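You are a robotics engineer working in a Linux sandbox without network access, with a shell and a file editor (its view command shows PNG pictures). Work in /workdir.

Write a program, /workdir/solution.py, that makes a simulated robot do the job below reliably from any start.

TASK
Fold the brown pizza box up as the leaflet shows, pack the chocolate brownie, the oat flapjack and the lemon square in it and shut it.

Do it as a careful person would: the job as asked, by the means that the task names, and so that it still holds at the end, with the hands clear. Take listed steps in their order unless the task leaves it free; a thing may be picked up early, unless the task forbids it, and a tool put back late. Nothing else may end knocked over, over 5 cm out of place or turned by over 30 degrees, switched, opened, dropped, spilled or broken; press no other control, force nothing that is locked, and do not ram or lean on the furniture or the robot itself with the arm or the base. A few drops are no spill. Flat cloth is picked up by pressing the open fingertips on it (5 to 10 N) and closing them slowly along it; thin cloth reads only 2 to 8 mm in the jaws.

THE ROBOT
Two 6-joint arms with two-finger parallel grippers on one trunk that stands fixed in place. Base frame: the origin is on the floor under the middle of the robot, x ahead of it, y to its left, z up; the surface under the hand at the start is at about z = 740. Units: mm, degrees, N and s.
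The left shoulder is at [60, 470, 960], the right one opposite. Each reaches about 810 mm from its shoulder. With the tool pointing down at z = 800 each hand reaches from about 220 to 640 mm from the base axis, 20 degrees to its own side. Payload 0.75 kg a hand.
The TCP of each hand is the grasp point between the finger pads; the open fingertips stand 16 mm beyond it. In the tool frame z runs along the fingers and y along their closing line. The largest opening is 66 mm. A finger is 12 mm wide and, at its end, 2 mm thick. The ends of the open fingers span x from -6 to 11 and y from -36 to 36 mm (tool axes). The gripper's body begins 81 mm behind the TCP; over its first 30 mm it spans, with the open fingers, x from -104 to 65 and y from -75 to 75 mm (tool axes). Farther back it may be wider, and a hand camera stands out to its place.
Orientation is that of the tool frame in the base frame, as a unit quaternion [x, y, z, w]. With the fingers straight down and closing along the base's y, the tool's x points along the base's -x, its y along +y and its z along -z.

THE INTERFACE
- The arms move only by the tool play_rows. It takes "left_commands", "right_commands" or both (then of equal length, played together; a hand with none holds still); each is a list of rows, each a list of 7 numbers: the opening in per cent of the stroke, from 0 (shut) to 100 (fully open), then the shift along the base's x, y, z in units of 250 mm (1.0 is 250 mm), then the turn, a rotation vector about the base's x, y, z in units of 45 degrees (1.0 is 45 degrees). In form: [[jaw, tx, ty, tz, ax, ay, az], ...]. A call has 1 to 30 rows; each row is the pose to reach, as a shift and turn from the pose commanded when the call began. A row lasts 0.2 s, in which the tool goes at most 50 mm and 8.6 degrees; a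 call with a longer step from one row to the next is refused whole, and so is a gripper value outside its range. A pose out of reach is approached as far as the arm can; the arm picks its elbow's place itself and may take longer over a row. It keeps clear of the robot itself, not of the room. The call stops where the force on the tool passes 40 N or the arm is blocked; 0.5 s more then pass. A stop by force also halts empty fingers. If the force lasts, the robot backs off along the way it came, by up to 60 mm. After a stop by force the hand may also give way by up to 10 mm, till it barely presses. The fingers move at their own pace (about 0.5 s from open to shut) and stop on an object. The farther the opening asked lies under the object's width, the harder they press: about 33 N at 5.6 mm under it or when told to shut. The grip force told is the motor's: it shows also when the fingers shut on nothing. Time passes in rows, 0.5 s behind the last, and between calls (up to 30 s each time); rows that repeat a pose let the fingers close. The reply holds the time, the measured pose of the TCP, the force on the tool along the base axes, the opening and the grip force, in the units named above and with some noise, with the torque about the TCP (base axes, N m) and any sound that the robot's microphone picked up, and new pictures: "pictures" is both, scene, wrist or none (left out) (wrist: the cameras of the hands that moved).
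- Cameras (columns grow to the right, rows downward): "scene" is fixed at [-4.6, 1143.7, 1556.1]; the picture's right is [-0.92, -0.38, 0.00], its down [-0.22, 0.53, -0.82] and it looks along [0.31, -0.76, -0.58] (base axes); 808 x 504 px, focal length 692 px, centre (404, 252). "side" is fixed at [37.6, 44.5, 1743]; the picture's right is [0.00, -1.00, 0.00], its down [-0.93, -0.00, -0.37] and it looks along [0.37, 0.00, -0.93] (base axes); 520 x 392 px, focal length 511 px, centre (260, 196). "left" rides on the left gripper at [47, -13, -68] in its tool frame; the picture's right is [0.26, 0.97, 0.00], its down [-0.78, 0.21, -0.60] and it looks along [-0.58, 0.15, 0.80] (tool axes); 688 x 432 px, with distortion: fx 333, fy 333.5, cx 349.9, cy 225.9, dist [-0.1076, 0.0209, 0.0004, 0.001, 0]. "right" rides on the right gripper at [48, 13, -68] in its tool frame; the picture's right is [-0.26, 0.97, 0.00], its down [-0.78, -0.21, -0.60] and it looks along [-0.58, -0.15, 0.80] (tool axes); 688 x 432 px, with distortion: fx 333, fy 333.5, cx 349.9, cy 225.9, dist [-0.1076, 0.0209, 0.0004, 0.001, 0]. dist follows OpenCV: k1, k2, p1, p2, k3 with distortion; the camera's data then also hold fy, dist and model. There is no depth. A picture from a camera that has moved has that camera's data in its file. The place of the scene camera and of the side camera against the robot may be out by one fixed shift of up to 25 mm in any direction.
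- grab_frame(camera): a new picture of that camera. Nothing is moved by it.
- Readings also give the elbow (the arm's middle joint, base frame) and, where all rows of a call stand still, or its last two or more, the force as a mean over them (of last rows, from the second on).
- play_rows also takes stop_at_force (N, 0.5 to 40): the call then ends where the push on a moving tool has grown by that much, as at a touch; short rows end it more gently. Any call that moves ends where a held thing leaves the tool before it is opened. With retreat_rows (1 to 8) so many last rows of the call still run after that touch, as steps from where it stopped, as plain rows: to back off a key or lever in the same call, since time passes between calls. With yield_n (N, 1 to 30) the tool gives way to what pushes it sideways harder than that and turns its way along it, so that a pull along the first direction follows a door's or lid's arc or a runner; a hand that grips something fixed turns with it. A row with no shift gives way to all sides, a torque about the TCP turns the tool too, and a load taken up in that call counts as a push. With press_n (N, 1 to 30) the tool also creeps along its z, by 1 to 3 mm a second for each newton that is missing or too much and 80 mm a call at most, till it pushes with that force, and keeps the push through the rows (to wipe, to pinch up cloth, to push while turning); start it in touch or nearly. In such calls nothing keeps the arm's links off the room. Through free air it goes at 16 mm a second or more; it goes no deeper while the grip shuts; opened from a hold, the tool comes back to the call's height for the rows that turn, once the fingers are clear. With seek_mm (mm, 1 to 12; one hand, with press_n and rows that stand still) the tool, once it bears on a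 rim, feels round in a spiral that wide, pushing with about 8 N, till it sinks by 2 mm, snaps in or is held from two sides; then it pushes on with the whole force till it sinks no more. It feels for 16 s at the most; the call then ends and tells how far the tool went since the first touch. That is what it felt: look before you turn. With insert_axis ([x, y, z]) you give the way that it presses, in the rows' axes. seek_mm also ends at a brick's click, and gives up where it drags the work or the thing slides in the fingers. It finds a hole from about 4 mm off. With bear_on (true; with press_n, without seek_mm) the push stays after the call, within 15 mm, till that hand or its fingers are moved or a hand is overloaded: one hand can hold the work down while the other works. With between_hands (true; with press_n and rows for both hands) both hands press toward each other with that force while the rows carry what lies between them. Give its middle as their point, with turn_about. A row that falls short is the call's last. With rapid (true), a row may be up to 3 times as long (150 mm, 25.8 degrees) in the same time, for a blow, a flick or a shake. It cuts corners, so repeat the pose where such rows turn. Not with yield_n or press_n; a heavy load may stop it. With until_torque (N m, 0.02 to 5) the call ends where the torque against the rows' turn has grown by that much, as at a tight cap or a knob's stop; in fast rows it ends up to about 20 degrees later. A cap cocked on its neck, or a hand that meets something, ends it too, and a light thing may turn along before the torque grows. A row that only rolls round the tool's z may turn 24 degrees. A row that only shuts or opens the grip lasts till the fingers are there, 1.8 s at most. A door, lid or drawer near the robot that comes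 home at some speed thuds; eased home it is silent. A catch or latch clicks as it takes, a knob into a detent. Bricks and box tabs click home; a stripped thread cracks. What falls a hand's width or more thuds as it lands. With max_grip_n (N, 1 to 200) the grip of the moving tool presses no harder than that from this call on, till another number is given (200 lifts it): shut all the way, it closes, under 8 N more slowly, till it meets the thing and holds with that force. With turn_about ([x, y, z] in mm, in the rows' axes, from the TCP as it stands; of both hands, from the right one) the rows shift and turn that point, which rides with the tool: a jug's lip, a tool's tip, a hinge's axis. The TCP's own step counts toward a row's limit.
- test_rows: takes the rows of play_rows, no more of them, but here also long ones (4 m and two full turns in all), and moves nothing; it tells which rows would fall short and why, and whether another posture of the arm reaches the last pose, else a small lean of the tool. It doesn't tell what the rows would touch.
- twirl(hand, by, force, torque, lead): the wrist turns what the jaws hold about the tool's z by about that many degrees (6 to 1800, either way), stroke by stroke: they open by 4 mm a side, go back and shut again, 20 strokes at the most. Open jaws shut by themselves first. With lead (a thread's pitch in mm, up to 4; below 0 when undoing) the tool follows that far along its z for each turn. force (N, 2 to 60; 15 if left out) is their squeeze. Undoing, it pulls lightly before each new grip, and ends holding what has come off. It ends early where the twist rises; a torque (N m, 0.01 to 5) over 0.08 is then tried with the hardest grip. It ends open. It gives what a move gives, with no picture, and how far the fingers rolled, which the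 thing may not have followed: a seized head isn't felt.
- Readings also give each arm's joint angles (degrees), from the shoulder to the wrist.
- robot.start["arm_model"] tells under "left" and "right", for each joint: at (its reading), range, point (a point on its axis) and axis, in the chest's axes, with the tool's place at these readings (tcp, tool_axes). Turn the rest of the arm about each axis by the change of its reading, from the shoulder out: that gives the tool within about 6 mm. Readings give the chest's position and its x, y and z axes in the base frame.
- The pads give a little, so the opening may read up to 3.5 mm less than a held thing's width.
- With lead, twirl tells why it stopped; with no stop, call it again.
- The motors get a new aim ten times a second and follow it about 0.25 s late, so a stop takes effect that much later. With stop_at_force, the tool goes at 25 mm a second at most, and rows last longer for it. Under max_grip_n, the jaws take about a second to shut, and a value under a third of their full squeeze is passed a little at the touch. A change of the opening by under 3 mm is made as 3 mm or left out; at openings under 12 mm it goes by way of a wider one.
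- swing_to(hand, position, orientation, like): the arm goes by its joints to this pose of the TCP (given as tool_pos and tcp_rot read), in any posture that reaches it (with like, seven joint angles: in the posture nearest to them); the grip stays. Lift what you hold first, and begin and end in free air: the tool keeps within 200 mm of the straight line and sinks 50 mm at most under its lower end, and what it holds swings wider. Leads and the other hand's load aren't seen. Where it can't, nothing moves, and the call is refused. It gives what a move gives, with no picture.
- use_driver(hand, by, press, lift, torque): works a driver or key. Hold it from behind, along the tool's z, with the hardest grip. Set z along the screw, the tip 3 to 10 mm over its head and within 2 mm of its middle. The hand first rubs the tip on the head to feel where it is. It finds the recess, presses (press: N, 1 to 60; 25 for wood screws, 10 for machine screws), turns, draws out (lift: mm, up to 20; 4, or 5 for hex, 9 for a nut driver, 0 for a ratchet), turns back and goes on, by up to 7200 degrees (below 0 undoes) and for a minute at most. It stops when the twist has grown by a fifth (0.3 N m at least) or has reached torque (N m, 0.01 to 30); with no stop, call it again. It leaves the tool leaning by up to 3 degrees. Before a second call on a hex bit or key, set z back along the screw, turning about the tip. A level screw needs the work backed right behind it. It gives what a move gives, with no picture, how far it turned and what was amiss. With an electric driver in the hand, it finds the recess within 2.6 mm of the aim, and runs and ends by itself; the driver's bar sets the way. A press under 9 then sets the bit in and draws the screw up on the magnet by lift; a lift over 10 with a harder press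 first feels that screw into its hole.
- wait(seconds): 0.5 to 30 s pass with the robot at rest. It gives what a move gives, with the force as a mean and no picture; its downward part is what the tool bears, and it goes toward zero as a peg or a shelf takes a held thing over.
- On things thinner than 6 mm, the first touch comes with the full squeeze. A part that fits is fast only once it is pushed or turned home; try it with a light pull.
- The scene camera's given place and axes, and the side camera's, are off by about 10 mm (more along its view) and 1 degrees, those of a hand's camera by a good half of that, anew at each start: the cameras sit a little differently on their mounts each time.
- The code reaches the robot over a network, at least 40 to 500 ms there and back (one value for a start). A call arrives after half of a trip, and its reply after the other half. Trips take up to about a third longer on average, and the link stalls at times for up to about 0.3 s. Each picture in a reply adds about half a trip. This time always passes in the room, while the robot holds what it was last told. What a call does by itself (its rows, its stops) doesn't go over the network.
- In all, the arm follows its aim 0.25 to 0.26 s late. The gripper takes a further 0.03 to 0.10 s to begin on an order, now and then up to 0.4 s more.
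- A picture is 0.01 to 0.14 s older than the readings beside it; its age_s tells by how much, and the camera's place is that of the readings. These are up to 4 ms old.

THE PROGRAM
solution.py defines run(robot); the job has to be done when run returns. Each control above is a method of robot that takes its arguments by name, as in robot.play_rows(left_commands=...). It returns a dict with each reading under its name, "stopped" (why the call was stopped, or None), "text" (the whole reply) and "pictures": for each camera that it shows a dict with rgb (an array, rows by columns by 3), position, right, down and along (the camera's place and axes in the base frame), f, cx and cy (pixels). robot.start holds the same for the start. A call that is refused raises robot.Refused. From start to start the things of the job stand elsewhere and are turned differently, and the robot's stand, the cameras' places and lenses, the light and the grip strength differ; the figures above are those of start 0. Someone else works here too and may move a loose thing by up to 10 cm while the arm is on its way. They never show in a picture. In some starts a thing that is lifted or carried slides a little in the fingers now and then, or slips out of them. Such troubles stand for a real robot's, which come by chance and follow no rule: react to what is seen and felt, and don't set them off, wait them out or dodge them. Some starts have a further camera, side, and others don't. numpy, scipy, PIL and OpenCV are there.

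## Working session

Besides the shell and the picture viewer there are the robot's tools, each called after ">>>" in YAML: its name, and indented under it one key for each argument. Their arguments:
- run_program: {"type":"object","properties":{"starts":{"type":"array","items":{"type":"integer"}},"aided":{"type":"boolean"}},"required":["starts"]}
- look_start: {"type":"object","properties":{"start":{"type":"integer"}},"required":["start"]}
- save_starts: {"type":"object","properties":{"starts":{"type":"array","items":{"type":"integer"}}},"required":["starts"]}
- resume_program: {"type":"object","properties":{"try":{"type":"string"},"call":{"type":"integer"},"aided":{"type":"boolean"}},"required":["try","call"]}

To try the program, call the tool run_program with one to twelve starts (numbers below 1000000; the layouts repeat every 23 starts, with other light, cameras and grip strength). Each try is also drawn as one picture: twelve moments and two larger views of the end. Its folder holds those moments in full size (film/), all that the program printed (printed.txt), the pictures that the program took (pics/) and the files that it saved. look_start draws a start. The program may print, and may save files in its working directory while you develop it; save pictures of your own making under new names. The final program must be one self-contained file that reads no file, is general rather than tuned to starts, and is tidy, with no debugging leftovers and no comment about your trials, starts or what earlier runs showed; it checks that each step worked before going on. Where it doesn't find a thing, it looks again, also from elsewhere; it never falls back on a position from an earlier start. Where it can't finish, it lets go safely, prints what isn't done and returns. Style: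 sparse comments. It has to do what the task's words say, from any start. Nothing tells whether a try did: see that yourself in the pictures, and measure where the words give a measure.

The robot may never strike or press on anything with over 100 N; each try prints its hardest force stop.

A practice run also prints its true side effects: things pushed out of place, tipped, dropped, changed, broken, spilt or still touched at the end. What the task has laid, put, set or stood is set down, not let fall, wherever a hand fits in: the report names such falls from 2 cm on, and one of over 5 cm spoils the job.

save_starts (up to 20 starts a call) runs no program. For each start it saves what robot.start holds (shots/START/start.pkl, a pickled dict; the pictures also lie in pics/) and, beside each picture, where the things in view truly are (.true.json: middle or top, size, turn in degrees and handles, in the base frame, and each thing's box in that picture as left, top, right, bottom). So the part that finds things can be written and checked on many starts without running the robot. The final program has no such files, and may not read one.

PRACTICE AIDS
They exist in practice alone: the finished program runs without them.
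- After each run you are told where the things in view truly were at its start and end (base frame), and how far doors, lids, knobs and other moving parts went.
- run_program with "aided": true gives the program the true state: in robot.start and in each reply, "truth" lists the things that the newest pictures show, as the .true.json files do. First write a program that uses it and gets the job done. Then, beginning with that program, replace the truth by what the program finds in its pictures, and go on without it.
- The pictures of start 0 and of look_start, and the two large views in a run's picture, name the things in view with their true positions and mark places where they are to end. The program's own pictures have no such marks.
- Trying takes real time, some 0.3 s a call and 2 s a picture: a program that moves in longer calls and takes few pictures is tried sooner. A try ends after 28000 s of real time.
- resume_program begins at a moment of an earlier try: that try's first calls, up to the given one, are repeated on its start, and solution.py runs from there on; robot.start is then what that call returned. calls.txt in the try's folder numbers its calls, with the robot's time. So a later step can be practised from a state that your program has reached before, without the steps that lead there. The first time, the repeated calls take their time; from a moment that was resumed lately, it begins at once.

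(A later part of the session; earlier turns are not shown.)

```bash
cd /workdir; ls; wc -l src/*.py; cat mk.py; cat exp/b.py
```

```text
__pycache__
d.sh
dev
exp
mk.py
pics
runs
shots
solution.py
src
src_bak11
start0
tmp
  340 src/act.py
  132 src/box.py
  172 src/cake.py
  313 src/core.py
  110 src/dbg.py
  556 src/job.py
  254 src/see.py
 1877 total
import sys,pickle,py_compile,glob
# mk.py EXP [RUN STAGE]
s=''.join(open(f'/workdir/src/{f}.py').read() for f in('core','box','see','act','cake','job'))
if sys.argv[1]!='final':
    s+=open('/workdir/src/dbg.py').read()
    s+=f'STAGE={(sys.argv+[0,0])[3]!r}\n'
    if len(sys.argv)>2:
        import zlib,base64,pickletools
        s+='import zlib,base64\nBLOB=[]\n'
        for run in sys.argv[2].split(','):
            f=sorted(glob.glob(f'/workdir/runs/{run}/state_{sys.argv[3]}.pkl') or glob.glob(f'/workdir/runs/{run}*/state_{sys.argv[3]}.pkl'),key=len)[0]; blob=open(f,'rb').read()
            s+=f'BLOB.append(zlib.decompress(base64.b64decode({base64.b64encode(zlib.compress(blob))!r})))\n'
            print(f,'call',[a for o,a,p in pickletools.genops(blob) if o.name.startswith('BININT')][0])
    s+=open(f'/workdir/exp/{sys.argv[1]}.py').read()
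open('/workdir/solution.py','w').write(s); py_compile.compile('/workdir/solution.py',doraise=True)
STEPS='survey sides ears front_wall wall_top double_wall lid_edges back_wall pack shut'.split()
VERBOSE[0]=0; UNTIL=None
@guard
def run(j):
    for s in STEPS[STEPS.index(STAGE)+1 if STAGE in STEPS else 0:UNTIL]: j.persist(getattr(j,s)); mark(j,s)
```

```bash
cd /workdir; cat src/core.py src/box.py
```

```text
import re
from collections import namedtuple
from contextlib import suppress
from functools import cache
from itertools import combinations, product

import numpy as np
import cv2
from scipy.optimize import least_squares, minimize
from scipy.spatial.transform import Rotation as Rot

X, Y, Z = np.eye(3)
ORIGIN = np.zeros(3)
TABLE = 740.0
JOINTS = [0, 1, 3, 4, 5, 6]
STIFF = np.array([1.2, 4.6, 6.0, 1.2, 2.0, 0.5])


class Trouble(Exception):
    pass


def vec(*a):
    return np.array(a, float)


def unit(v):
    return np.asarray(v, float) / np.linalg.norm(v)


def spin(w):
    return cv2.Rodrigues(np.radians(np.asarray(w, float)))[0]


def turn(axis, deg):
    return spin(unit(axis) * deg)


def rotvec(R):
    return Rot.from_matrix(R).as_rotvec(degrees=True)


def frame(z, y):
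    z = unit(z)
    y = unit(y - z * (y @ z))
    return np.c_[np.cross(y, z), y, z]


class Arm:
    def __init__(self, rig, name):
        self.rig, self.name = rig, name
        start = rig.robot.start
        m = start['arm_model'][name]
        chest = vec(0, 0, round(start['chest position'][2], -1))
        self.q0 = np.array(m['at'])[JOINTS]
        self.range = np.array(m['range'])[JOINTS]
        self.points = np.array(m['point'])[JOINTS] + chest
        self.axes = np.array([unit(a) for a in np.array(m['axis'])[JOINTS]])
        self.p0 = np.array(m['tcp']) + chest
        self.R0 = Rot.from_matrix(np.array(m['tool_axes']).T).as_matrix()
        R = Rot.from_quat(start[name + '_tcp_rot']).as_matrix()
        eye, axes = camera_pose(start['pictures'][name])
        self.mount = (eye - start[name + '_tool_pos']) @ R, R.T @ axes
        self.error, self.gains = np.zeros(15), np.ones(3)
        self.jaw, self.laden, self.adrift = 66.0, False, True
        self.slip = np.zeros(6)
        self.push = np.zeros(3)
        self.cmd = self.q = None

    @property
    def offset(self):
        return self.error[:6]

    @property
    def shift(self):
        return self.error[6:9]

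    def camera(self, q, error):
        """The camera's true pose, given the errors of the joints, of the shoulder's place and of the camera's mount."""
        p, R, _, _ = self.chain(q + error[:6])
        return p + error[6:9] + R @ (self.mount[0] + error[9:12]), R @ spin(error[12:]) @ self.mount[1]

    def chain(self, q):
        R, t = np.eye(3), np.zeros(3)
        P, A = np.zeros((6, 3)), np.zeros((6, 3))
        for i in range(6):
            P[i], A[i] = R @ self.points[i] + t, R @ self.axes[i]
            Q = spin(A[i] * (q[i] - self.q0[i]))
            R, t = Q @ R, Q @ (t - P[i]) + P[i]
        return R @ self.p0 + t, R @ self.R0, P, A

    def solve(self, p, R, q):
        q = np.array(q, float)
        for _ in range(30):
            p1, R1, P, A = self.chain(q)
            e = np.r_[p - p1, 3.5 * rotvec(R @ R1.T)]
            if np.abs(e).max() < 0.02:
                break
            J = np.r_[np.cross(A, p1 - P).T * np.pi / 180, 3.5 * A.T]
            d = J.T @ np.linalg.solve(J @ J.T + 0.002 * np.eye(6), e)
            q = np.clip(q + d * min(1, 25 / np.abs(d).max()), *self.range.T)
        return q, np.linalg.norm(e)

    def read(self, reply=None):
        r = reply or self.rig.last
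        R = Rot.from_quat(r[self.name + '_tcp_rot']).as_matrix()
        q = np.array(r[self.name + '_joint angles'])[JOINTS]
        return self.solve(np.array(r[self.name + '_tool_pos']), R, q)[0]

    def pose(self):
        p, R, _, _ = self.chain(self.read() + self.offset)
        return p + self.shift, R

    def at(self, point):
        p, R = self.pose()
        return p + R @ point

    def width(self):
        return self.rig.last[self.name + '_grip_width']

    def force(self):
        return np.array(self.rig.last[self.name + '_force'])

    def squeeze(self):
        return self.rig.last[self.name + '_grasp_force']

    def lead(self, q, slip, push):
        """How far the motors' aims must lie beyond the joints, against weight, friction and a push."""
        p, R, P, A = self.chain(q)
        mass = p - 110 * R[:, 2]
        sag = np.zeros(6)
        sag[1] = (np.cross(A[1], mass - P[1])[2] + np.cross(A[1], P[2] - P[1])[2]) / 800
        sag[2] = np.cross(A[2], mass - P[2])[2] / 600
        friction = vec(0.14, 0.05 + 0.75 * abs(sag[1]), 0.37, 0.2, 0.2, 0.17)
        return sag + friction * slip + self.strain(q, push)

    def strain(self, q, push):
        p, R, P, A = self.chain(q)
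        return np.cross(A, p + 16 * R[:, 2] - P) @ push / 1000 / STIFF

    def swing(self, p, R):
        """Makes this the commanded pose, which after a stop is known only roughly."""
        try:
            reply = self.rig.note(self.rig.robot.swing_to(hand=self.name, position=list(p), orientation=list(Rot.from_matrix(R).as_quat()),
                                                          like=list(self.rig.last[self.name + '_joint angles'])))
            self.cmd, self.adrift = (p, R), bool(reply['stopped'])
        except self.rig.robot.Refused:
            self.cmd, self.adrift = self.chain(self.read())[:2], True

    def sync(self):
        if self.adrift or np.linalg.norm(self.pose()[0] - self.aim()[0]) > 12:
            p, R, _, _ = self.chain(self.read())
            self.swing(p + 8 * Z, R)
            self.q, self.slip, self.push = self.read() + self.offset, np.zeros(6), np.zeros(3)

    def aim(self, point=ORIGIN):
        p, R, _, _ = self.chain(self.q)
        return p + self.shift + R @ point, R

    def spans(self, p, R, spare=0):
        return np.linalg.norm(p - self.shift - 200 * R[:, 2] - self.points[1]) < 603 - spare

    def posture(self, p, R):
        """The joints for a pose, with the elbow up and the wrist not flipped; None if there are none."""
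        if not self.spans(p, R):
            return None
        p = p - self.shift
        d = p - 200 * R[:, 2] - self.points[1]
        q = vec(-np.degrees(np.arctan2(d[1], d[0])), 20, 70, 0, 70, 0)
        S = self.chain(q)[1].T @ R
        q[5] = (np.degrees(np.arctan2(S[0, 1] - S[1, 0], S[0, 0] + S[1, 1])) + 180) % 360 - 180
        q, miss = self.solve(p, R, q)
        return q if miss < 0.5 and q[4] > 0 else None

    def ease(self, poses):
        """The least room, in degrees, that the joints have along these poses; below 0 if the arm can't follow."""
        q = self.posture(*poses[0][:2])
        if q is None:
            return -1
        room = 90
        for p, R, *_ in poses:
            q1, miss = self.solve(p - self.shift, R, q)
            if miss > 0.5 or not self.spans(p, R) or np.abs(q1 - q).max() > 70:
                return -1
            q = q1
            room = min(room, *(q - self.range[:, 0] - 3), *(self.range[:, 1] - q - 3), 2 * q[4] - 16)
        return room

    def go(self, p, R, point=ORIGIN, jaw=None, **options):
        """Goes by the joints, through free air."""
        self.sync()
        q = self.posture(p - R @ point, R)
        if q is None:
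            raise Trouble(f'the {self.name} hand cannot reach {p.round()}')
        n = int(np.abs((q - self.q) / (4, 4, 5, 7, 6, 7.5)).max()) + 2
        steps = [(self.q + (q - self.q) * t, ORIGIN, self.jaw if jaw is None else jaw) for t in np.arange(1, n + 1) / n]
        return self.follow(steps, **options)

    def move(self, *goals, speed=35.0, rate=7.0, point=ORIGIN, push=ORIGIN, jaw=None, rest=0, **options):
        """Takes a point of the tool along true poses (p, R[, push[, jaw]]); speed and rate count per row."""
        (p, R), f, q = self.aim(point), self.push, self.q
        jaw = self.jaw if jaw is None else jaw
        steps = []
        for goal in goals:
            p1, R1 = goal[0], R if goal[1] is None else goal[1]
            f1 = goal[2] if len(goal) > 2 else push
            j0, jaw = jaw, goal[3] if len(goal) > 3 else jaw
            w = rotvec(R1 @ R.T)
            n = int(np.ceil(max(1e-3, np.linalg.norm(p1 - p) / speed, np.linalg.norm(w) / rate, np.linalg.norm(f1 - f) / 3)))
            for t in np.arange(1, n + 1) / n:
                Rt = spin(w * t) @ R
                q, miss = self.solve(p + (p1 - p) * t - Rt @ point - self.shift, Rt, q)
                if miss > 2:
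                    raise Trouble(f'the {self.name} hand cannot reach {p1.round()}')
                steps.append((q, f + (f1 - f) * t, j0 + (jaw - j0) * t))
            p, R, f = p1, R1, f1
        return self.follow(steps + steps[-1:] * rest, **options)

    def follow(self, steps, **options):
        poses = []
        for q, push, jaw in steps:
            self.slip = np.clip(self.slip + (q - self.q + self.strain(q, push - self.push)) / 0.15, -1, 1)
            self.q, self.push = q, push
            poses.append((*self.chain(q - self.offset + self.lead(q, self.slip, self.push))[:2], jaw))
        return self.play(poses, **options)

    def play(self, poses, pictures='none', **options):
        p, R = self.cmd
        rows = []
        for p1, R1, jaw in poses:
            w = rotvec(R1 @ R.T)
            n = int(np.ceil(max(1e-3, np.linalg.norm(p1 - p) / 49, np.linalg.norm(w) / 8.4)))
            rows += [(p + (p1 - p) * k / n, spin(w * k / n) @ R, jaw) for k in range(1, n + 1)]
            p, R = p1, R1
        while rows:
            p, R = self.cmd
            part = rows[:30]
            commands = [[float(np.clip(j / 0.66, 0, 100)), *((a - p) / 250), *(rotvec(B @ R.T) / 45)] for a, B, j in part]
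            reply = self.rig.note(self.rig.robot.play_rows(
                **{self.name + '_commands': commands}, pictures=pictures if len(rows) <= 30 else 'none', **options))
            self.cmd, self.jaw, stop = part[-1][:2], part[-1][2], reply['stopped']
            if stop:
                self.adrift = True
                self.other().restore()
            if stop and 'left the tool' in stop and not self.laden:
                rows = rows[int(re.search(r'row (\d+)', stop)[1]) - 1:]
                self.swing(*rows[0][:2])
                return self.play(rows, pictures, **options)
            short = [v for k, v in reply.items() if 'out of reach' in k]
            if stop or short:
                self.cmd, self.q, self.push, self.adrift = self.chain(self.read())[:2], self.read() + self.offset, ORIGIN, True
                raise Trouble(f'the {self.name} hand was stopped: {stop or short[0]}')
            rows = rows[30:]
        return reply

    def facing(self, p, toward=0, aside=0, roll=0):
        """The tool at p, tipped toward its shoulder and aside; at no roll the camera is on the shoulder's side."""
        out = unit((p - self.points[1]) * (1, 1, 0))
        across = np.cross(Z, out)
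        return spin(aside * out - toward * across) @ frame(-Z, across) @ turn(Z, roll)

    def snap(self):
        self.sync()
        reply = self.grip(66, rows=1, pictures='wrist')
        return self.read(), reply['pictures'][self.name]

    def view(self, shot=None):
        q, picture = shot or self.snap()
        return View(picture, *self.camera(q, self.error), self.gains, self.name)

    def gaze(self, target, R, height):
        """Brings the camera to where the target shows between the fingers, or as near to there as the arm gets."""
        ray = R @ self.mount[1] @ vec(0, -0.25, 1)
        ideal = target + ray * height / min(ray[2], -0.6) - R @ self.mount[0]
        ideal[2] = max(ideal[2], TABLE + height - 90)
        home = vec(380, 0.55 * self.points[1][1], ideal[2])
        for t in np.arange(0, 1.01, 0.1):
            p = ideal + t * (home - ideal)
            p[0] = np.clip(p[0], 310, 570)
            if self.ease([(p, R)]) > 0:
                self.go(p, R, jaw=66)
                return True
        return False

    def park(self):
        p = vec(340, 0.8 * self.points[1][1], TABLE + 280)
        self.go(p, self.facing(p), jaw=66)

    def other(self):
        return self.rig.left if self is self.rig.right else self.rig.right

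    def restore(self):
        """A stop makes both hands' commanded poses the measured ones; this takes up the former one again."""
        aim, self.cmd, self.adrift = self.cmd, self.chain(self.read())[:2], True
        self.play([(*aim, self.jaw)])

    def grip(self, jaw, rows=2, **options):
        return self.play([(*self.cmd, jaw)] * rows, **options)


class Rig:
    def __init__(self, robot):
        self.robot, self.last, self.clicks = robot, robot.start, 0
        self.arms = self.left, self.right = Arm(self, 'left'), Arm(self, 'right')

    def note(self, reply):
        if 'left_tool_pos' in reply:
            self.last = reply
        self.clicks += sum(line.count('click') for line in reply['text'].splitlines() if line.startswith('heard'))
        return reply

    def wait(self, seconds):
        self.note(self.robot.wait(seconds=seconds))


CARD = 3.0


def blank():
    """Each panel's parent, a point of its crease, its outward direction and its outline, all as the blank lies flat."""
    def both(half):
        return half + [(-x, y) for x, y in half[::-1]]

    parts = {
        'base': (None, (0, 0), (0, 0), both([(84, -89), (84, 89)])),
        'front': ('base', (0, -89), (0, -1), both([(84.3, -137), (84.3, -89)])),
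        'top': ('front', (0, -137), (0, -1), both([(81, -144), (81, -137)])),
        'inner': ('top', (0, -144), (0, -1), both([(78, -190.8), (81, -144)])),
        'back': ('base', (0, 89), (0, 1), both([(84, 89), (84, 137)])),
        'lid': ('back', (0, 137), (0, 1), both([(80, 137), (80, 305)])),
        'flap': ('lid', (0, 305), (0, 1), both([(74.3, 305), (63, 344)])),
    }
    for name, s in (('left', -1), ('right', 1)):
        for part, parent, hinge, out, line in (
                (' side', 'base', (84, 0), (1, 0), [(84, -85.7), (132, -85.7), (132, 85.7), (84, 85.7)]),
                (' tab', 'inner', (46, -190.8), (0, -1), [(30, -193.7), (62, -193.7), (62, -190.8), (30, -190.8)]),
                (' front ear', name + ' side', (108, -85.7), (0, -1), [(87, -145.5), (120, -145.5), (130, -127.5), (130, -85.7), (87, -85.7)]),
                (' back ear', name + ' side', (108, 85.7), (0, 1), [(87, 85.7), (130, 85.7), (130, 119.5), (120.3, 140), (87, 140)]),
                (' wing', 'lid', (80, 221), (1, 0), [(80, 141), (93, 147.4), (106.2, 160.8), (114.2, 175), (119.2, 185.5), (119.2, 282), (80, 297)])):
            parts[name + part] = parent, (s * hinge[0], hinge[1]), (s * out[0], out[1]), [(s * x, y) for x, y in line[::s]]
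    return {name: Panel(*part) for name, part in parts.items()}


class Panel:
    def __init__(self, parent, hinge, out, outline):
        self.parent, self.hinge, self.out = parent, vec(*hinge, CARD / 2), vec(*out, 0)
        a = np.array([(*p, 0) for p in outline], float)
        b = np.roll(a, -1, 0)
        sides = np.array([unit(n) for n in np.cross(b - a, Z)])
        self.corners = np.r_[a, a + CARD * Z]
        self.normals, self.levels = np.r_[sides, [Z, -Z]], np.r_[(sides * a).sum(1), CARD, 0]
        # Points along the edges, each with the normals of the cut side and of the face that meet there.
        rim = [(p + t * (q - p) + CARD * Z * (face > 0), n, face * Z) for p, q, n in zip(a, b, sides) for face in (1, -1)
               for count in [int(np.linalg.norm(q - p) / 5)] for t in (np.arange(count) + 0.5) / max(count, 1)]
        self.rim, self.cut, self.face = np.transpose(rim, (1, 0, 2))


PANELS = blank()


class Box:
    def __init__(self, x, y, yaw, angle=None):
        self.x, self.y, self.yaw = x, y, yaw
        self.angle = dict(angle or dict.fromkeys(PANELS, 0.0))

    @property
    def R(self):
        return turn(Z, self.yaw)

    @property
    def closure(self):
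        """The lid's angle from the table; 180 is shut."""
        return self.angle['back'] + self.angle['lid']

    def __call__(self, *p):
        return vec(self.x, self.y, TABLE) + self.R @ vec(*p)

    def local(self, p):
        return (p - self(0, 0, 0)) @ self.R

    def bent(self, angles):
        return Box(self.x, self.y, self.yaw, {**self.angle, **angles})

    def moved(self, x, y, yaw):
        return Box(x, y, yaw, self.angle)

    def frames(self):
        out = {'base': (self.R, self(0, 0, 0))}
        for name, panel in PANELS.items():
            if panel.parent:
                R, t = out[panel.parent]
                Q = turn(np.cross(panel.out, Z), self.angle[name])
                out[name] = R @ Q, t + R @ (panel.hinge - Q @ panel.hinge)
        return out

    def on(self, name, p):
        """Where a point of a panel is, given as the blank lies flat."""
        R, t = self.frames()[name]
        return R @ p + t

    def corners(self):
        return [PANELS[name].corners @ R.T + t for name, (R, t) in self.frames().items()]

    def footprint(self):
        """Points of the edges that are near the table, in the box's own axes."""
        points = np.concatenate([self.local(PANELS[name].rim[::3] @ R.T + t) for name, (R, t) in self.frames().items()])
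        return points[points[:, 2] < 35]

    def cast(self, eye, points):
        """How far along the rays from the eye to the points each panel is met; 1 is at the point."""
        depths = []
        for name, (R, t) in self.frames().items():
            panel = PANELS[name]
            slope = (points - eye) @ R @ panel.normals.T
            reach = (panel.levels - panel.normals @ ((eye - t) @ R)) / np.where(abs(slope) < 1e-9, 1e-9, slope)
            enter, leave = np.where(slope <= -1e-9, reach, 0).max(1), np.where(slope > -1e-9, reach, 9).min(1)
            depths.append(np.where(enter < leave, enter, np.inf))
        return np.array(depths)

    def contour(self, eye):
        """The edges that show from the eye: points, outward normals, panels, widths of the cut side, and whether no card is behind."""
        found = []
        for i, (name, (R, t)) in enumerate(self.frames().items()):
            panel = PANELS[name]
            ray = panel.rim - (eye - t) @ R
            a, b = (ray * panel.cut).sum(1)[:, None], (ray * panel.face).sum(1)[:, None]
            normal = (abs(b) * panel.cut + abs(a) * panel.face) / np.hypot(a, b)
            cut = CARD * (a < 0) * abs(a) / np.hypot(a, b)
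            found.append(np.c_[panel.rim @ R.T + t, normal @ R.T, np.full(len(ray), i), cut][a[:, 0] * b[:, 0] < 0])
        found = np.concatenate(found)
        P, N, which, cut = found[:, :3], found[:, 3:6], found[:, 6].astype(int), found[:, 7]
        far = np.linalg.norm(P - eye, axis=1)
        own, near, wide = (self.cast(eye, P + d * N) for d in (-0.3, 1.0, 4.0))
        behind = (np.minimum(near, wide).min(0) - 1) * far
        keep = (own.argmin(0) == which) & (behind > 7)
        return (P - 0.3 * cut[:, None] * N)[keep], N[keep], which[keep], cut[keep], np.isinf(behind[keep])


def carried(name):
    """The numbers of the panels that turn with this one."""
    names = [name]
    for other, panel in PANELS.items():
        if panel.parent in names:
            names.append(other)
    return [list(PANELS).index(n) for n in names]
```

```bash
cd /workdir; cat src/see.py
```

```text
FINGERS = [[(0, 120), (232, 102), (235, 165), (112, 432), (0, 432)], [(455, 160), (688, 242), (688, 432), (462, 432), (430, 205)]]
BROWN = 0.17


def camera_pose(picture):
    return np.array(picture['position'], float), Rot.from_matrix(np.c_[picture['right'], picture['down'], picture['along']]).as_matrix()


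class View:
    """A picture, and where its camera stood; hand names the gripper whose open fingers are in it."""

    def __init__(self, picture, p, R, gains=(1, 1, 1), hand=None):
        self.p, self.R = p, R
        self.focal, self.centre = vec(picture['f'], picture.get('fy', picture['f'])), vec(picture['cx'], picture['cy'])
        self.dist = picture.get('dist', (0,) * 5)
        self.rgb = cv2.GaussianBlur(picture['rgb'].astype(np.float32), (0, 0), 0.8)
        red, green, blue = cv2.split((self.rgb + 10) * np.float32(gains))
        self.tint, self.redness, self.warmth, self.light = np.log(red / blue), np.log(red / green), red - blue, np.log(green)
        # Overexposed card is warmer than it shows.
        self.tint += 0.1 * np.clip((self.rgb[..., 0] - 245) / 10, 0, 1) * np.clip((245 - self.rgb[..., 2]) / 15, 0, 1)
        self.open = np.ones(red.shape, np.float32)
        for finger in FINGERS if hand else ():
            cv2.fillPoly(self.open, [np.int32([(u if hand == 'left' else 695 - u, v) for u, v in finger])], 0)
        dark = cv2.morphologyEx(np.uint8(self.rgb.max(2) < 0.36 * np.percentile(self.rgb.max(2), 95)), cv2.MORPH_OPEN, np.ones((5, 5)))
        self.clear = self.open * (1 - cv2.dilate(dark, np.ones((7, 7))))

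    def project(self, P):
        Q = (P - self.p) @ self.R
        x, y = (Q[..., i] / np.maximum(Q[..., 2], 1) for i in (0, 1))
        k1, k2, p1, p2, k3 = self.dist
        r = x * x + y * y
        g = 1 + r * (k1 + r * (k2 + r * k3))
        uv = np.stack([x * g + 2 * p1 * x * y + p2 * (r + 2 * x * x), y * g + p1 * (r + 2 * y * y) + 2 * p2 * x * y], -1)
        return np.where((r > 3)[..., None], -9, uv * self.focal + self.centre - 0.5).astype(np.float32)

    def sample(self, P, *layers):
        """The layers' values at a two-dimensional array of points; 0 outside the picture."""
        uv = self.project(P)
        return [cv2.remap(layer, uv, None, cv2.INTER_LINEAR) for layer in layers]

    def edges(self, box, reach):
        """Looks across the box's expected edges for the real ones, up to reach mm away."""
        P, N, which, cut, free = box.contour(self.p)
        uv = self.project(np.array([P, P + N]))
        pixel = 1 / np.clip(np.linalg.norm(uv[1] - uv[0], axis=1), 0.05, 20)
        step = np.maximum(0.7 * pixel, reach / 15)
        offset = step[:, None] * np.arange(-19, 20)
        warmth, tint, light, clear, opened = self.sample(
            P[:, None] + offset[..., None] * N[:, None], self.warmth, self.tint, self.light, self.clear, self.open)

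        def drop(a):
            return a[:, 1:-5] + a[:, 2:-4] - a[:, 4:-2] - a[:, 5:-1]

        outline = drop(warmth) / 60 * (tint[:, :-6] > BROWN) * (tint[:, :-6] - tint[:, 6:] > 0.12) * (np.minimum(clear[:, :-6], clear[:, 6:]) > 0.99)
        inner = abs(drop(light)) / 0.25 * (np.minimum(tint[:, :-6], tint[:, 6:]) > BROWN) * (np.minimum(opened[:, :-6], opened[:, 6:]) > 0.99)
        strength = np.where(free[:, None], outline, inner)
        best = (strength * (abs(offset[:, 3:-3]) < (reach + 0.7 * pixel)[:, None]))[:, 1:-1].argmax(1) + 1
        rows = np.arange(len(P))
        a, b, c = (strength[rows, best + i] for i in (-1, 0, 1))
        miss = offset[rows, best + 3] + step * np.clip(0.5 * (a - c) / np.minimum(a - 2 * b + c, -1e-6), -0.5, 0.5)
        shown = np.where(free, clear[:, 15:24].min(1), opened[:, 15:24].min(1)) > 0.99
        found = (b > 0.5) & (b >= np.maximum(a, c)) & (abs(miss) < reach + pixel)
        return Edges(P, N, which, free, miss, np.hypot(0.6 * pixel, 0.3 + 0.2 * cut), shown, found)


Edges = namedtuple('Edges', 'points normals which free miss noise shown found')


def fit(box, views, creases=(), reaches=(16, 10, 6, 4, 2.5, 2), firm=(0.6, 0.12), slack=(20, 10), skip=()):
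    """Moves the box, the named creases and, as far as firm lets them, the cameras onto the edges in the views.

    Each crease comes with the doubt about its angle. Returns the box, the share of its outline that was met,
    and the information matrix of the unknowns.
    """
    box, count = box.bent({}), 3 + len(creases)
    spread = np.r_[slack[0], slack[0], slack[1], [creases[name] for name in creases], np.tile(np.repeat(firm, 3), len(views))]
    total = np.zeros(len(spread))
    for reach in reaches:
        frames, rows, misses, noises, shown = box.frames(), [], [], [], 0
        for i, view in enumerate(views):
            e = view.edges(box, reach)
            use = e.found & (e.free | (reach < 3)) & ~np.isin(e.which, skip)
            P, N = e.points[use], e.normals[use]
            J = np.zeros((len(P), len(spread)))
            J[:, :2], J[:, 2] = N[:, :2], np.radians(np.cross(P - box(0, 0, 0), N)[:, 2])
            for k, name in enumerate(creases):
                (R, t), panel = frames[name], PANELS[name]
                J[:, 3 + k] = np.radians(np.cross(P - R @ panel.hinge - t, N) @ R @ np.cross(panel.out, Z)) * np.isin(e.which[use], carried(name))
            J[:, count + 6 * i:count + 6 * i + 6] = -np.c_[N, np.radians(np.cross(P - view.p, N))]
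            rows.append(J)
            misses.append(e.miss[use])
            noises.append(e.noise[use] * np.where(e.free[use], 1, 3))
            shown += (e.shown & e.free).sum()
        J, miss, noise = np.concatenate(rows), np.concatenate(misses), np.concatenate(noises)
        x = np.zeros(len(spread))
        for scale in reach / np.arange(1.5, 7):
            width = np.hypot(noise, scale)
            weight = 0.2 / width ** 2 / (1 + ((miss - J @ x) / width) ** 2) ** 2
            H = J.T @ (J * weight[:, None]) + np.diag(spread ** -2.0)
            x = np.linalg.solve(H, J.T @ (weight * miss) - total / spread ** 2)
        total += x
        box.x, box.y, box.yaw = vec(box.x, box.y, box.yaw) + x[:3]
        for name, change in zip(creases, x[3:]):
            box.angle[name] += change
        for view, change in zip(views, x[count:].reshape(-1, 6)):
            view.p, view.R = view.p + change[:3], spin(change[3:]) @ view.R
    met = sum((e.found & e.free & (abs(e.miss) < 3 * e.noise)).sum() for e in (view.edges(box, 3) for view in views))
    return box, met / max(shown, 30), H


def tally(box, views):
    """For each panel, how much of its edges should show and how much of that is found."""
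    edges = [view.edges(box, 1.5) for view in views]
    return [sum(np.bincount(e.which, e.shown * np.where(e.free, 1, 0.6) * (e.found | every), len(PANELS)) for e in edges) for every in (True, False)]


def merit(box, views):
    shown, found = tally(box, views)
    return 1.5 * found.sum() - 0.5 * shown.sum()


def scan(box, views, name, low, high):
    """The box with this crease at the angle that brings out the most edges."""
    angle = box.angle[name]
    return max((box.bent({name: a}) for a in np.arange(low, high + 1, 3.0)), key=lambda b: merit(b, views) - 0.03 * abs(b.angle[name] - angle))


def recognise(guess, views, unsure):
    """The box as the views show it, or None; unsure holds ranges for the creases that may have moved."""
    doubts = {name: 3 for name, angle in guess.angle.items() if angle or name in unsure}
    box, met, H = fit(guess, views, doubts, reaches=(25, 16, 10, 6, 4, 2.5, 2), skip=[i for name in unsure for i in carried(name)])
    if np.linalg.inv(H).diagonal()[:2].max() > 3 ** 2:
        return None
    if unsure:
        fits = []
        for shape in (box, *(box.bent({name: pick(span) for name, span in unsure.items()}) for pick in (min, np.mean)))[:len(unsure)]:
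            for name in [name for name in PANELS if name in unsure]:
                shape = scan(shape, views, name, *unsure[name])
            fits += [fit(shape, views, {**doubts, **dict.fromkeys(unsure, doubt)}, reaches=reaches)
                     for doubt, reaches in ((20, (16, 10, 6, 4, 2.5, 2)), (4, (4, 2.5, 2)))]
        box, met, _ = max(fits, key=lambda fitted: merit(fitted[0], views))
    return box if met > 0.85 else None


class Grid:
    """Square cells on a level plane."""

    def __init__(self, centre, half, cell, z=TABLE):
        self.cell, self.low = cell, np.array(centre[:2]) - half
        x, y = (self.low[i] + cell * np.arange(int(2 * np.broadcast_to(half, 2)[i] / cell) + 1) for i in (0, 1))
        self.points = np.dstack([*np.meshgrid(x, y), np.full((len(y), len(x)), z)])

    def cover(self, shapes, eye=None):
        """The cells that convex bodies hide from the eye, or from straight above."""
        mask = np.zeros(self.points.shape[:2], np.uint8)
        for P in shapes:
            if eye is not None:
                P = eye + (P - eye) * ((eye[2] - self.points[0, 0, 2]) / np.maximum(eye[2] - P[:, 2:], 20))
            cv2.fillConvexPoly(mask, cv2.convexHull(np.int32(8 * (P[:, :2] - self.low) / self.cell)), 1, shift=3)
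        return mask


def balance(views):
    """Gains for red, green and blue that take the camera's cast off the flat blank, the warmest large thing in view."""
    points = Grid((490, 150), (170, 400), 10).points
    tint, redness, clear = np.concatenate([view.sample(points, view.tint, view.redness, view.clear) for view in views], 1)
    card = (clear > 0.99) & (abs(tint - np.percentile(tint[clear > 0.99], 88)) < 0.06)
    red, blue = 0.12 - np.median(redness[card]), 0.4 - np.median(tint[card])
    return np.exp([red, 0, red - blue])


def search(box, views, span, turns):
    """The place, within span mm and so many degrees, at which the box's outline covers the most card."""
    grid, inner = Grid(box(0, 70, 0), 400 + span, 4), Grid(box(0, 70, 0), 400, 4)
    cards = []
    for view in views:
        tint, clear = view.sample(grid.points, view.tint, view.clear)
        cards.append(np.clip((tint - BROWN) * 10, -1, 1) * clear)
    ranked = []
    for yaw in box.yaw + np.arange(-turns, turns + 1, 3):
        shapes = box.moved(box.x, box.y, yaw).corners()
        score = sum(cv2.matchTemplate(card, np.float32(inner.cover(shapes, view.p)), cv2.TM_CCORR) for card, view in zip(cards, views))
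        _, most, _, (i, j) = cv2.minMaxLoc(score)
        ranked.append((most, box.x + 4 * i - span, box.y + 4 * j - span, yaw))
    return box.moved(*max(ranked)[1:])


class Table:
    """Where the table's near edge runs, and how far each place on it is from the other things."""

    def __init__(self, box, views):
        self.grid = grid = Grid((450, 200), (400, 650), 4)
        card, around = (cv2.dilate(grid.cover(box.corners()), np.ones((n, n))) > 0 for n in (5, 25))
        bare, seen, steps, looks = np.zeros((4, *card.shape))
        for view in views:
            tint, light, clear, opened = view.sample(grid.points, view.tint, view.light, view.clear, view.open)
            usable = cv2.erode(np.uint8((opened > 0.99) & ~card), np.ones((1, 5)))
            steps[:, 2:-2] += (abs(light[:, 4:] - light[:, :-4]) + 2 * abs(tint[:, 4:] - tint[:, :-4]) > 0.16) * usable[:, 2:-2]
            looks += usable
            ring = around & ~card & (clear > 0.99)
            if ring.sum() > 300:
                bare += (clear > 0.99) & (abs(tint - np.median(tint[ring])) < 0.08)
                seen += clear > 0.99
        # Of the long straight steps in colour, the table's edge is the last one ahead of the robot.
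        near = (abs(grid.points[..., 1] - 250) < 450) & (grid.points[..., 0] < 420) & (looks > 0)
        share = (near * steps / np.maximum(looks, 1)).sum(0) / np.maximum(near.sum(0), 50)
        self.edge = grid.points[0, share > 0.75 * share.max(), 0].max() - 6
        free = (bare > 0.25 * seen) | card | (grid.points[..., 0] < self.edge + 16)
        free = cv2.morphologyEx(np.uint8(free), cv2.MORPH_CLOSE, np.ones((5, 5)))
        self.gap = grid.cell * (cv2.distanceTransform(free, cv2.DIST_L2, 5) - cv2.distanceTransform(1 - free, cv2.DIST_L2, 5))

    def room(self, box, points):
        """The least gap between points of the box and other things; a raised point may stand over the board's rim."""
        cells = np.int32(((points @ box.R.T + box(0, 0, 0))[:, :2] - self.grid.low) / self.grid.cell + 0.5)
        i, j = np.clip(cells, 0, np.array(self.gap.shape[::-1]) - 1).T
        return (self.gap[j, i] + 16 * (points[:, 2] > 14)).min()


ERRORS = vec(1, 1, 1, 3, 3, 3, 6, 4, 1.5, 4, 4, 4, 0.6, 0.6, 0.6)


def sight(box, view, rough):
    """Where a camera of unknown error stood against the flat blank, and how well that is known; None if it can't tell."""
    seen = search(box, [view], 120, 12) if rough else box
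    for first in ((25,), (50, 50, 40, 30, 25), (60, 60, 40, 40, 25))[:3 if rough else 1]:
        seen, met, H = fit(seen, [view], reaches=(*first, 16, 10, 6, 4, 2.5, 2), firm=(20, 8), slack=(1e-3, 1e-3))
        if met > 0.9:
            spread = np.linalg.inv(H[3:, 3:]) + np.diag([0.4] * 3 + [0.07] * 3) ** 2
            return seen.local(view.p), seen.R.T @ view.R, np.linalg.cholesky(np.linalg.inv(spread)).T


def calibrate(box, sights):
    """Finds the blank's place and the arms' errors that explain the sights; tells which share of them agrees."""
    arms = list(sights)

    def misses(x):
        placed, out = box.moved(*x[:3]), []
        for arm, error in zip(arms, x[3:].reshape(-1, 15)):
            for q, p, R, weight in sights[arm]:
                eye, axes = arm.camera(q, error)
                out.append(weight @ np.r_[placed(*p) - eye, rotvec(placed.R @ R @ axes.T)])
        return np.array(out)

    x = np.r_[box.x, box.y, box.yaw, np.concatenate([arm.error for arm in arms])]
    trust = np.ones((sum(map(len, sights.values())), 1))
    for _ in range(4):
        x = least_squares(lambda x: np.r_[(misses(x) * trust).ravel(), x[3:] / np.tile(ERRORS, len(arms))], x, max_nfev=4).x
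        size = np.linalg.norm(misses(x), axis=1, keepdims=True)
        trust = 1 / np.sqrt(1 + (size / max(4, np.median(size))) ** 4)
    for arm, error in zip(arms, x[3:].reshape(-1, 15)):
        arm.error = error
    return box.moved(*x[:3]), np.mean(size < 7)
```

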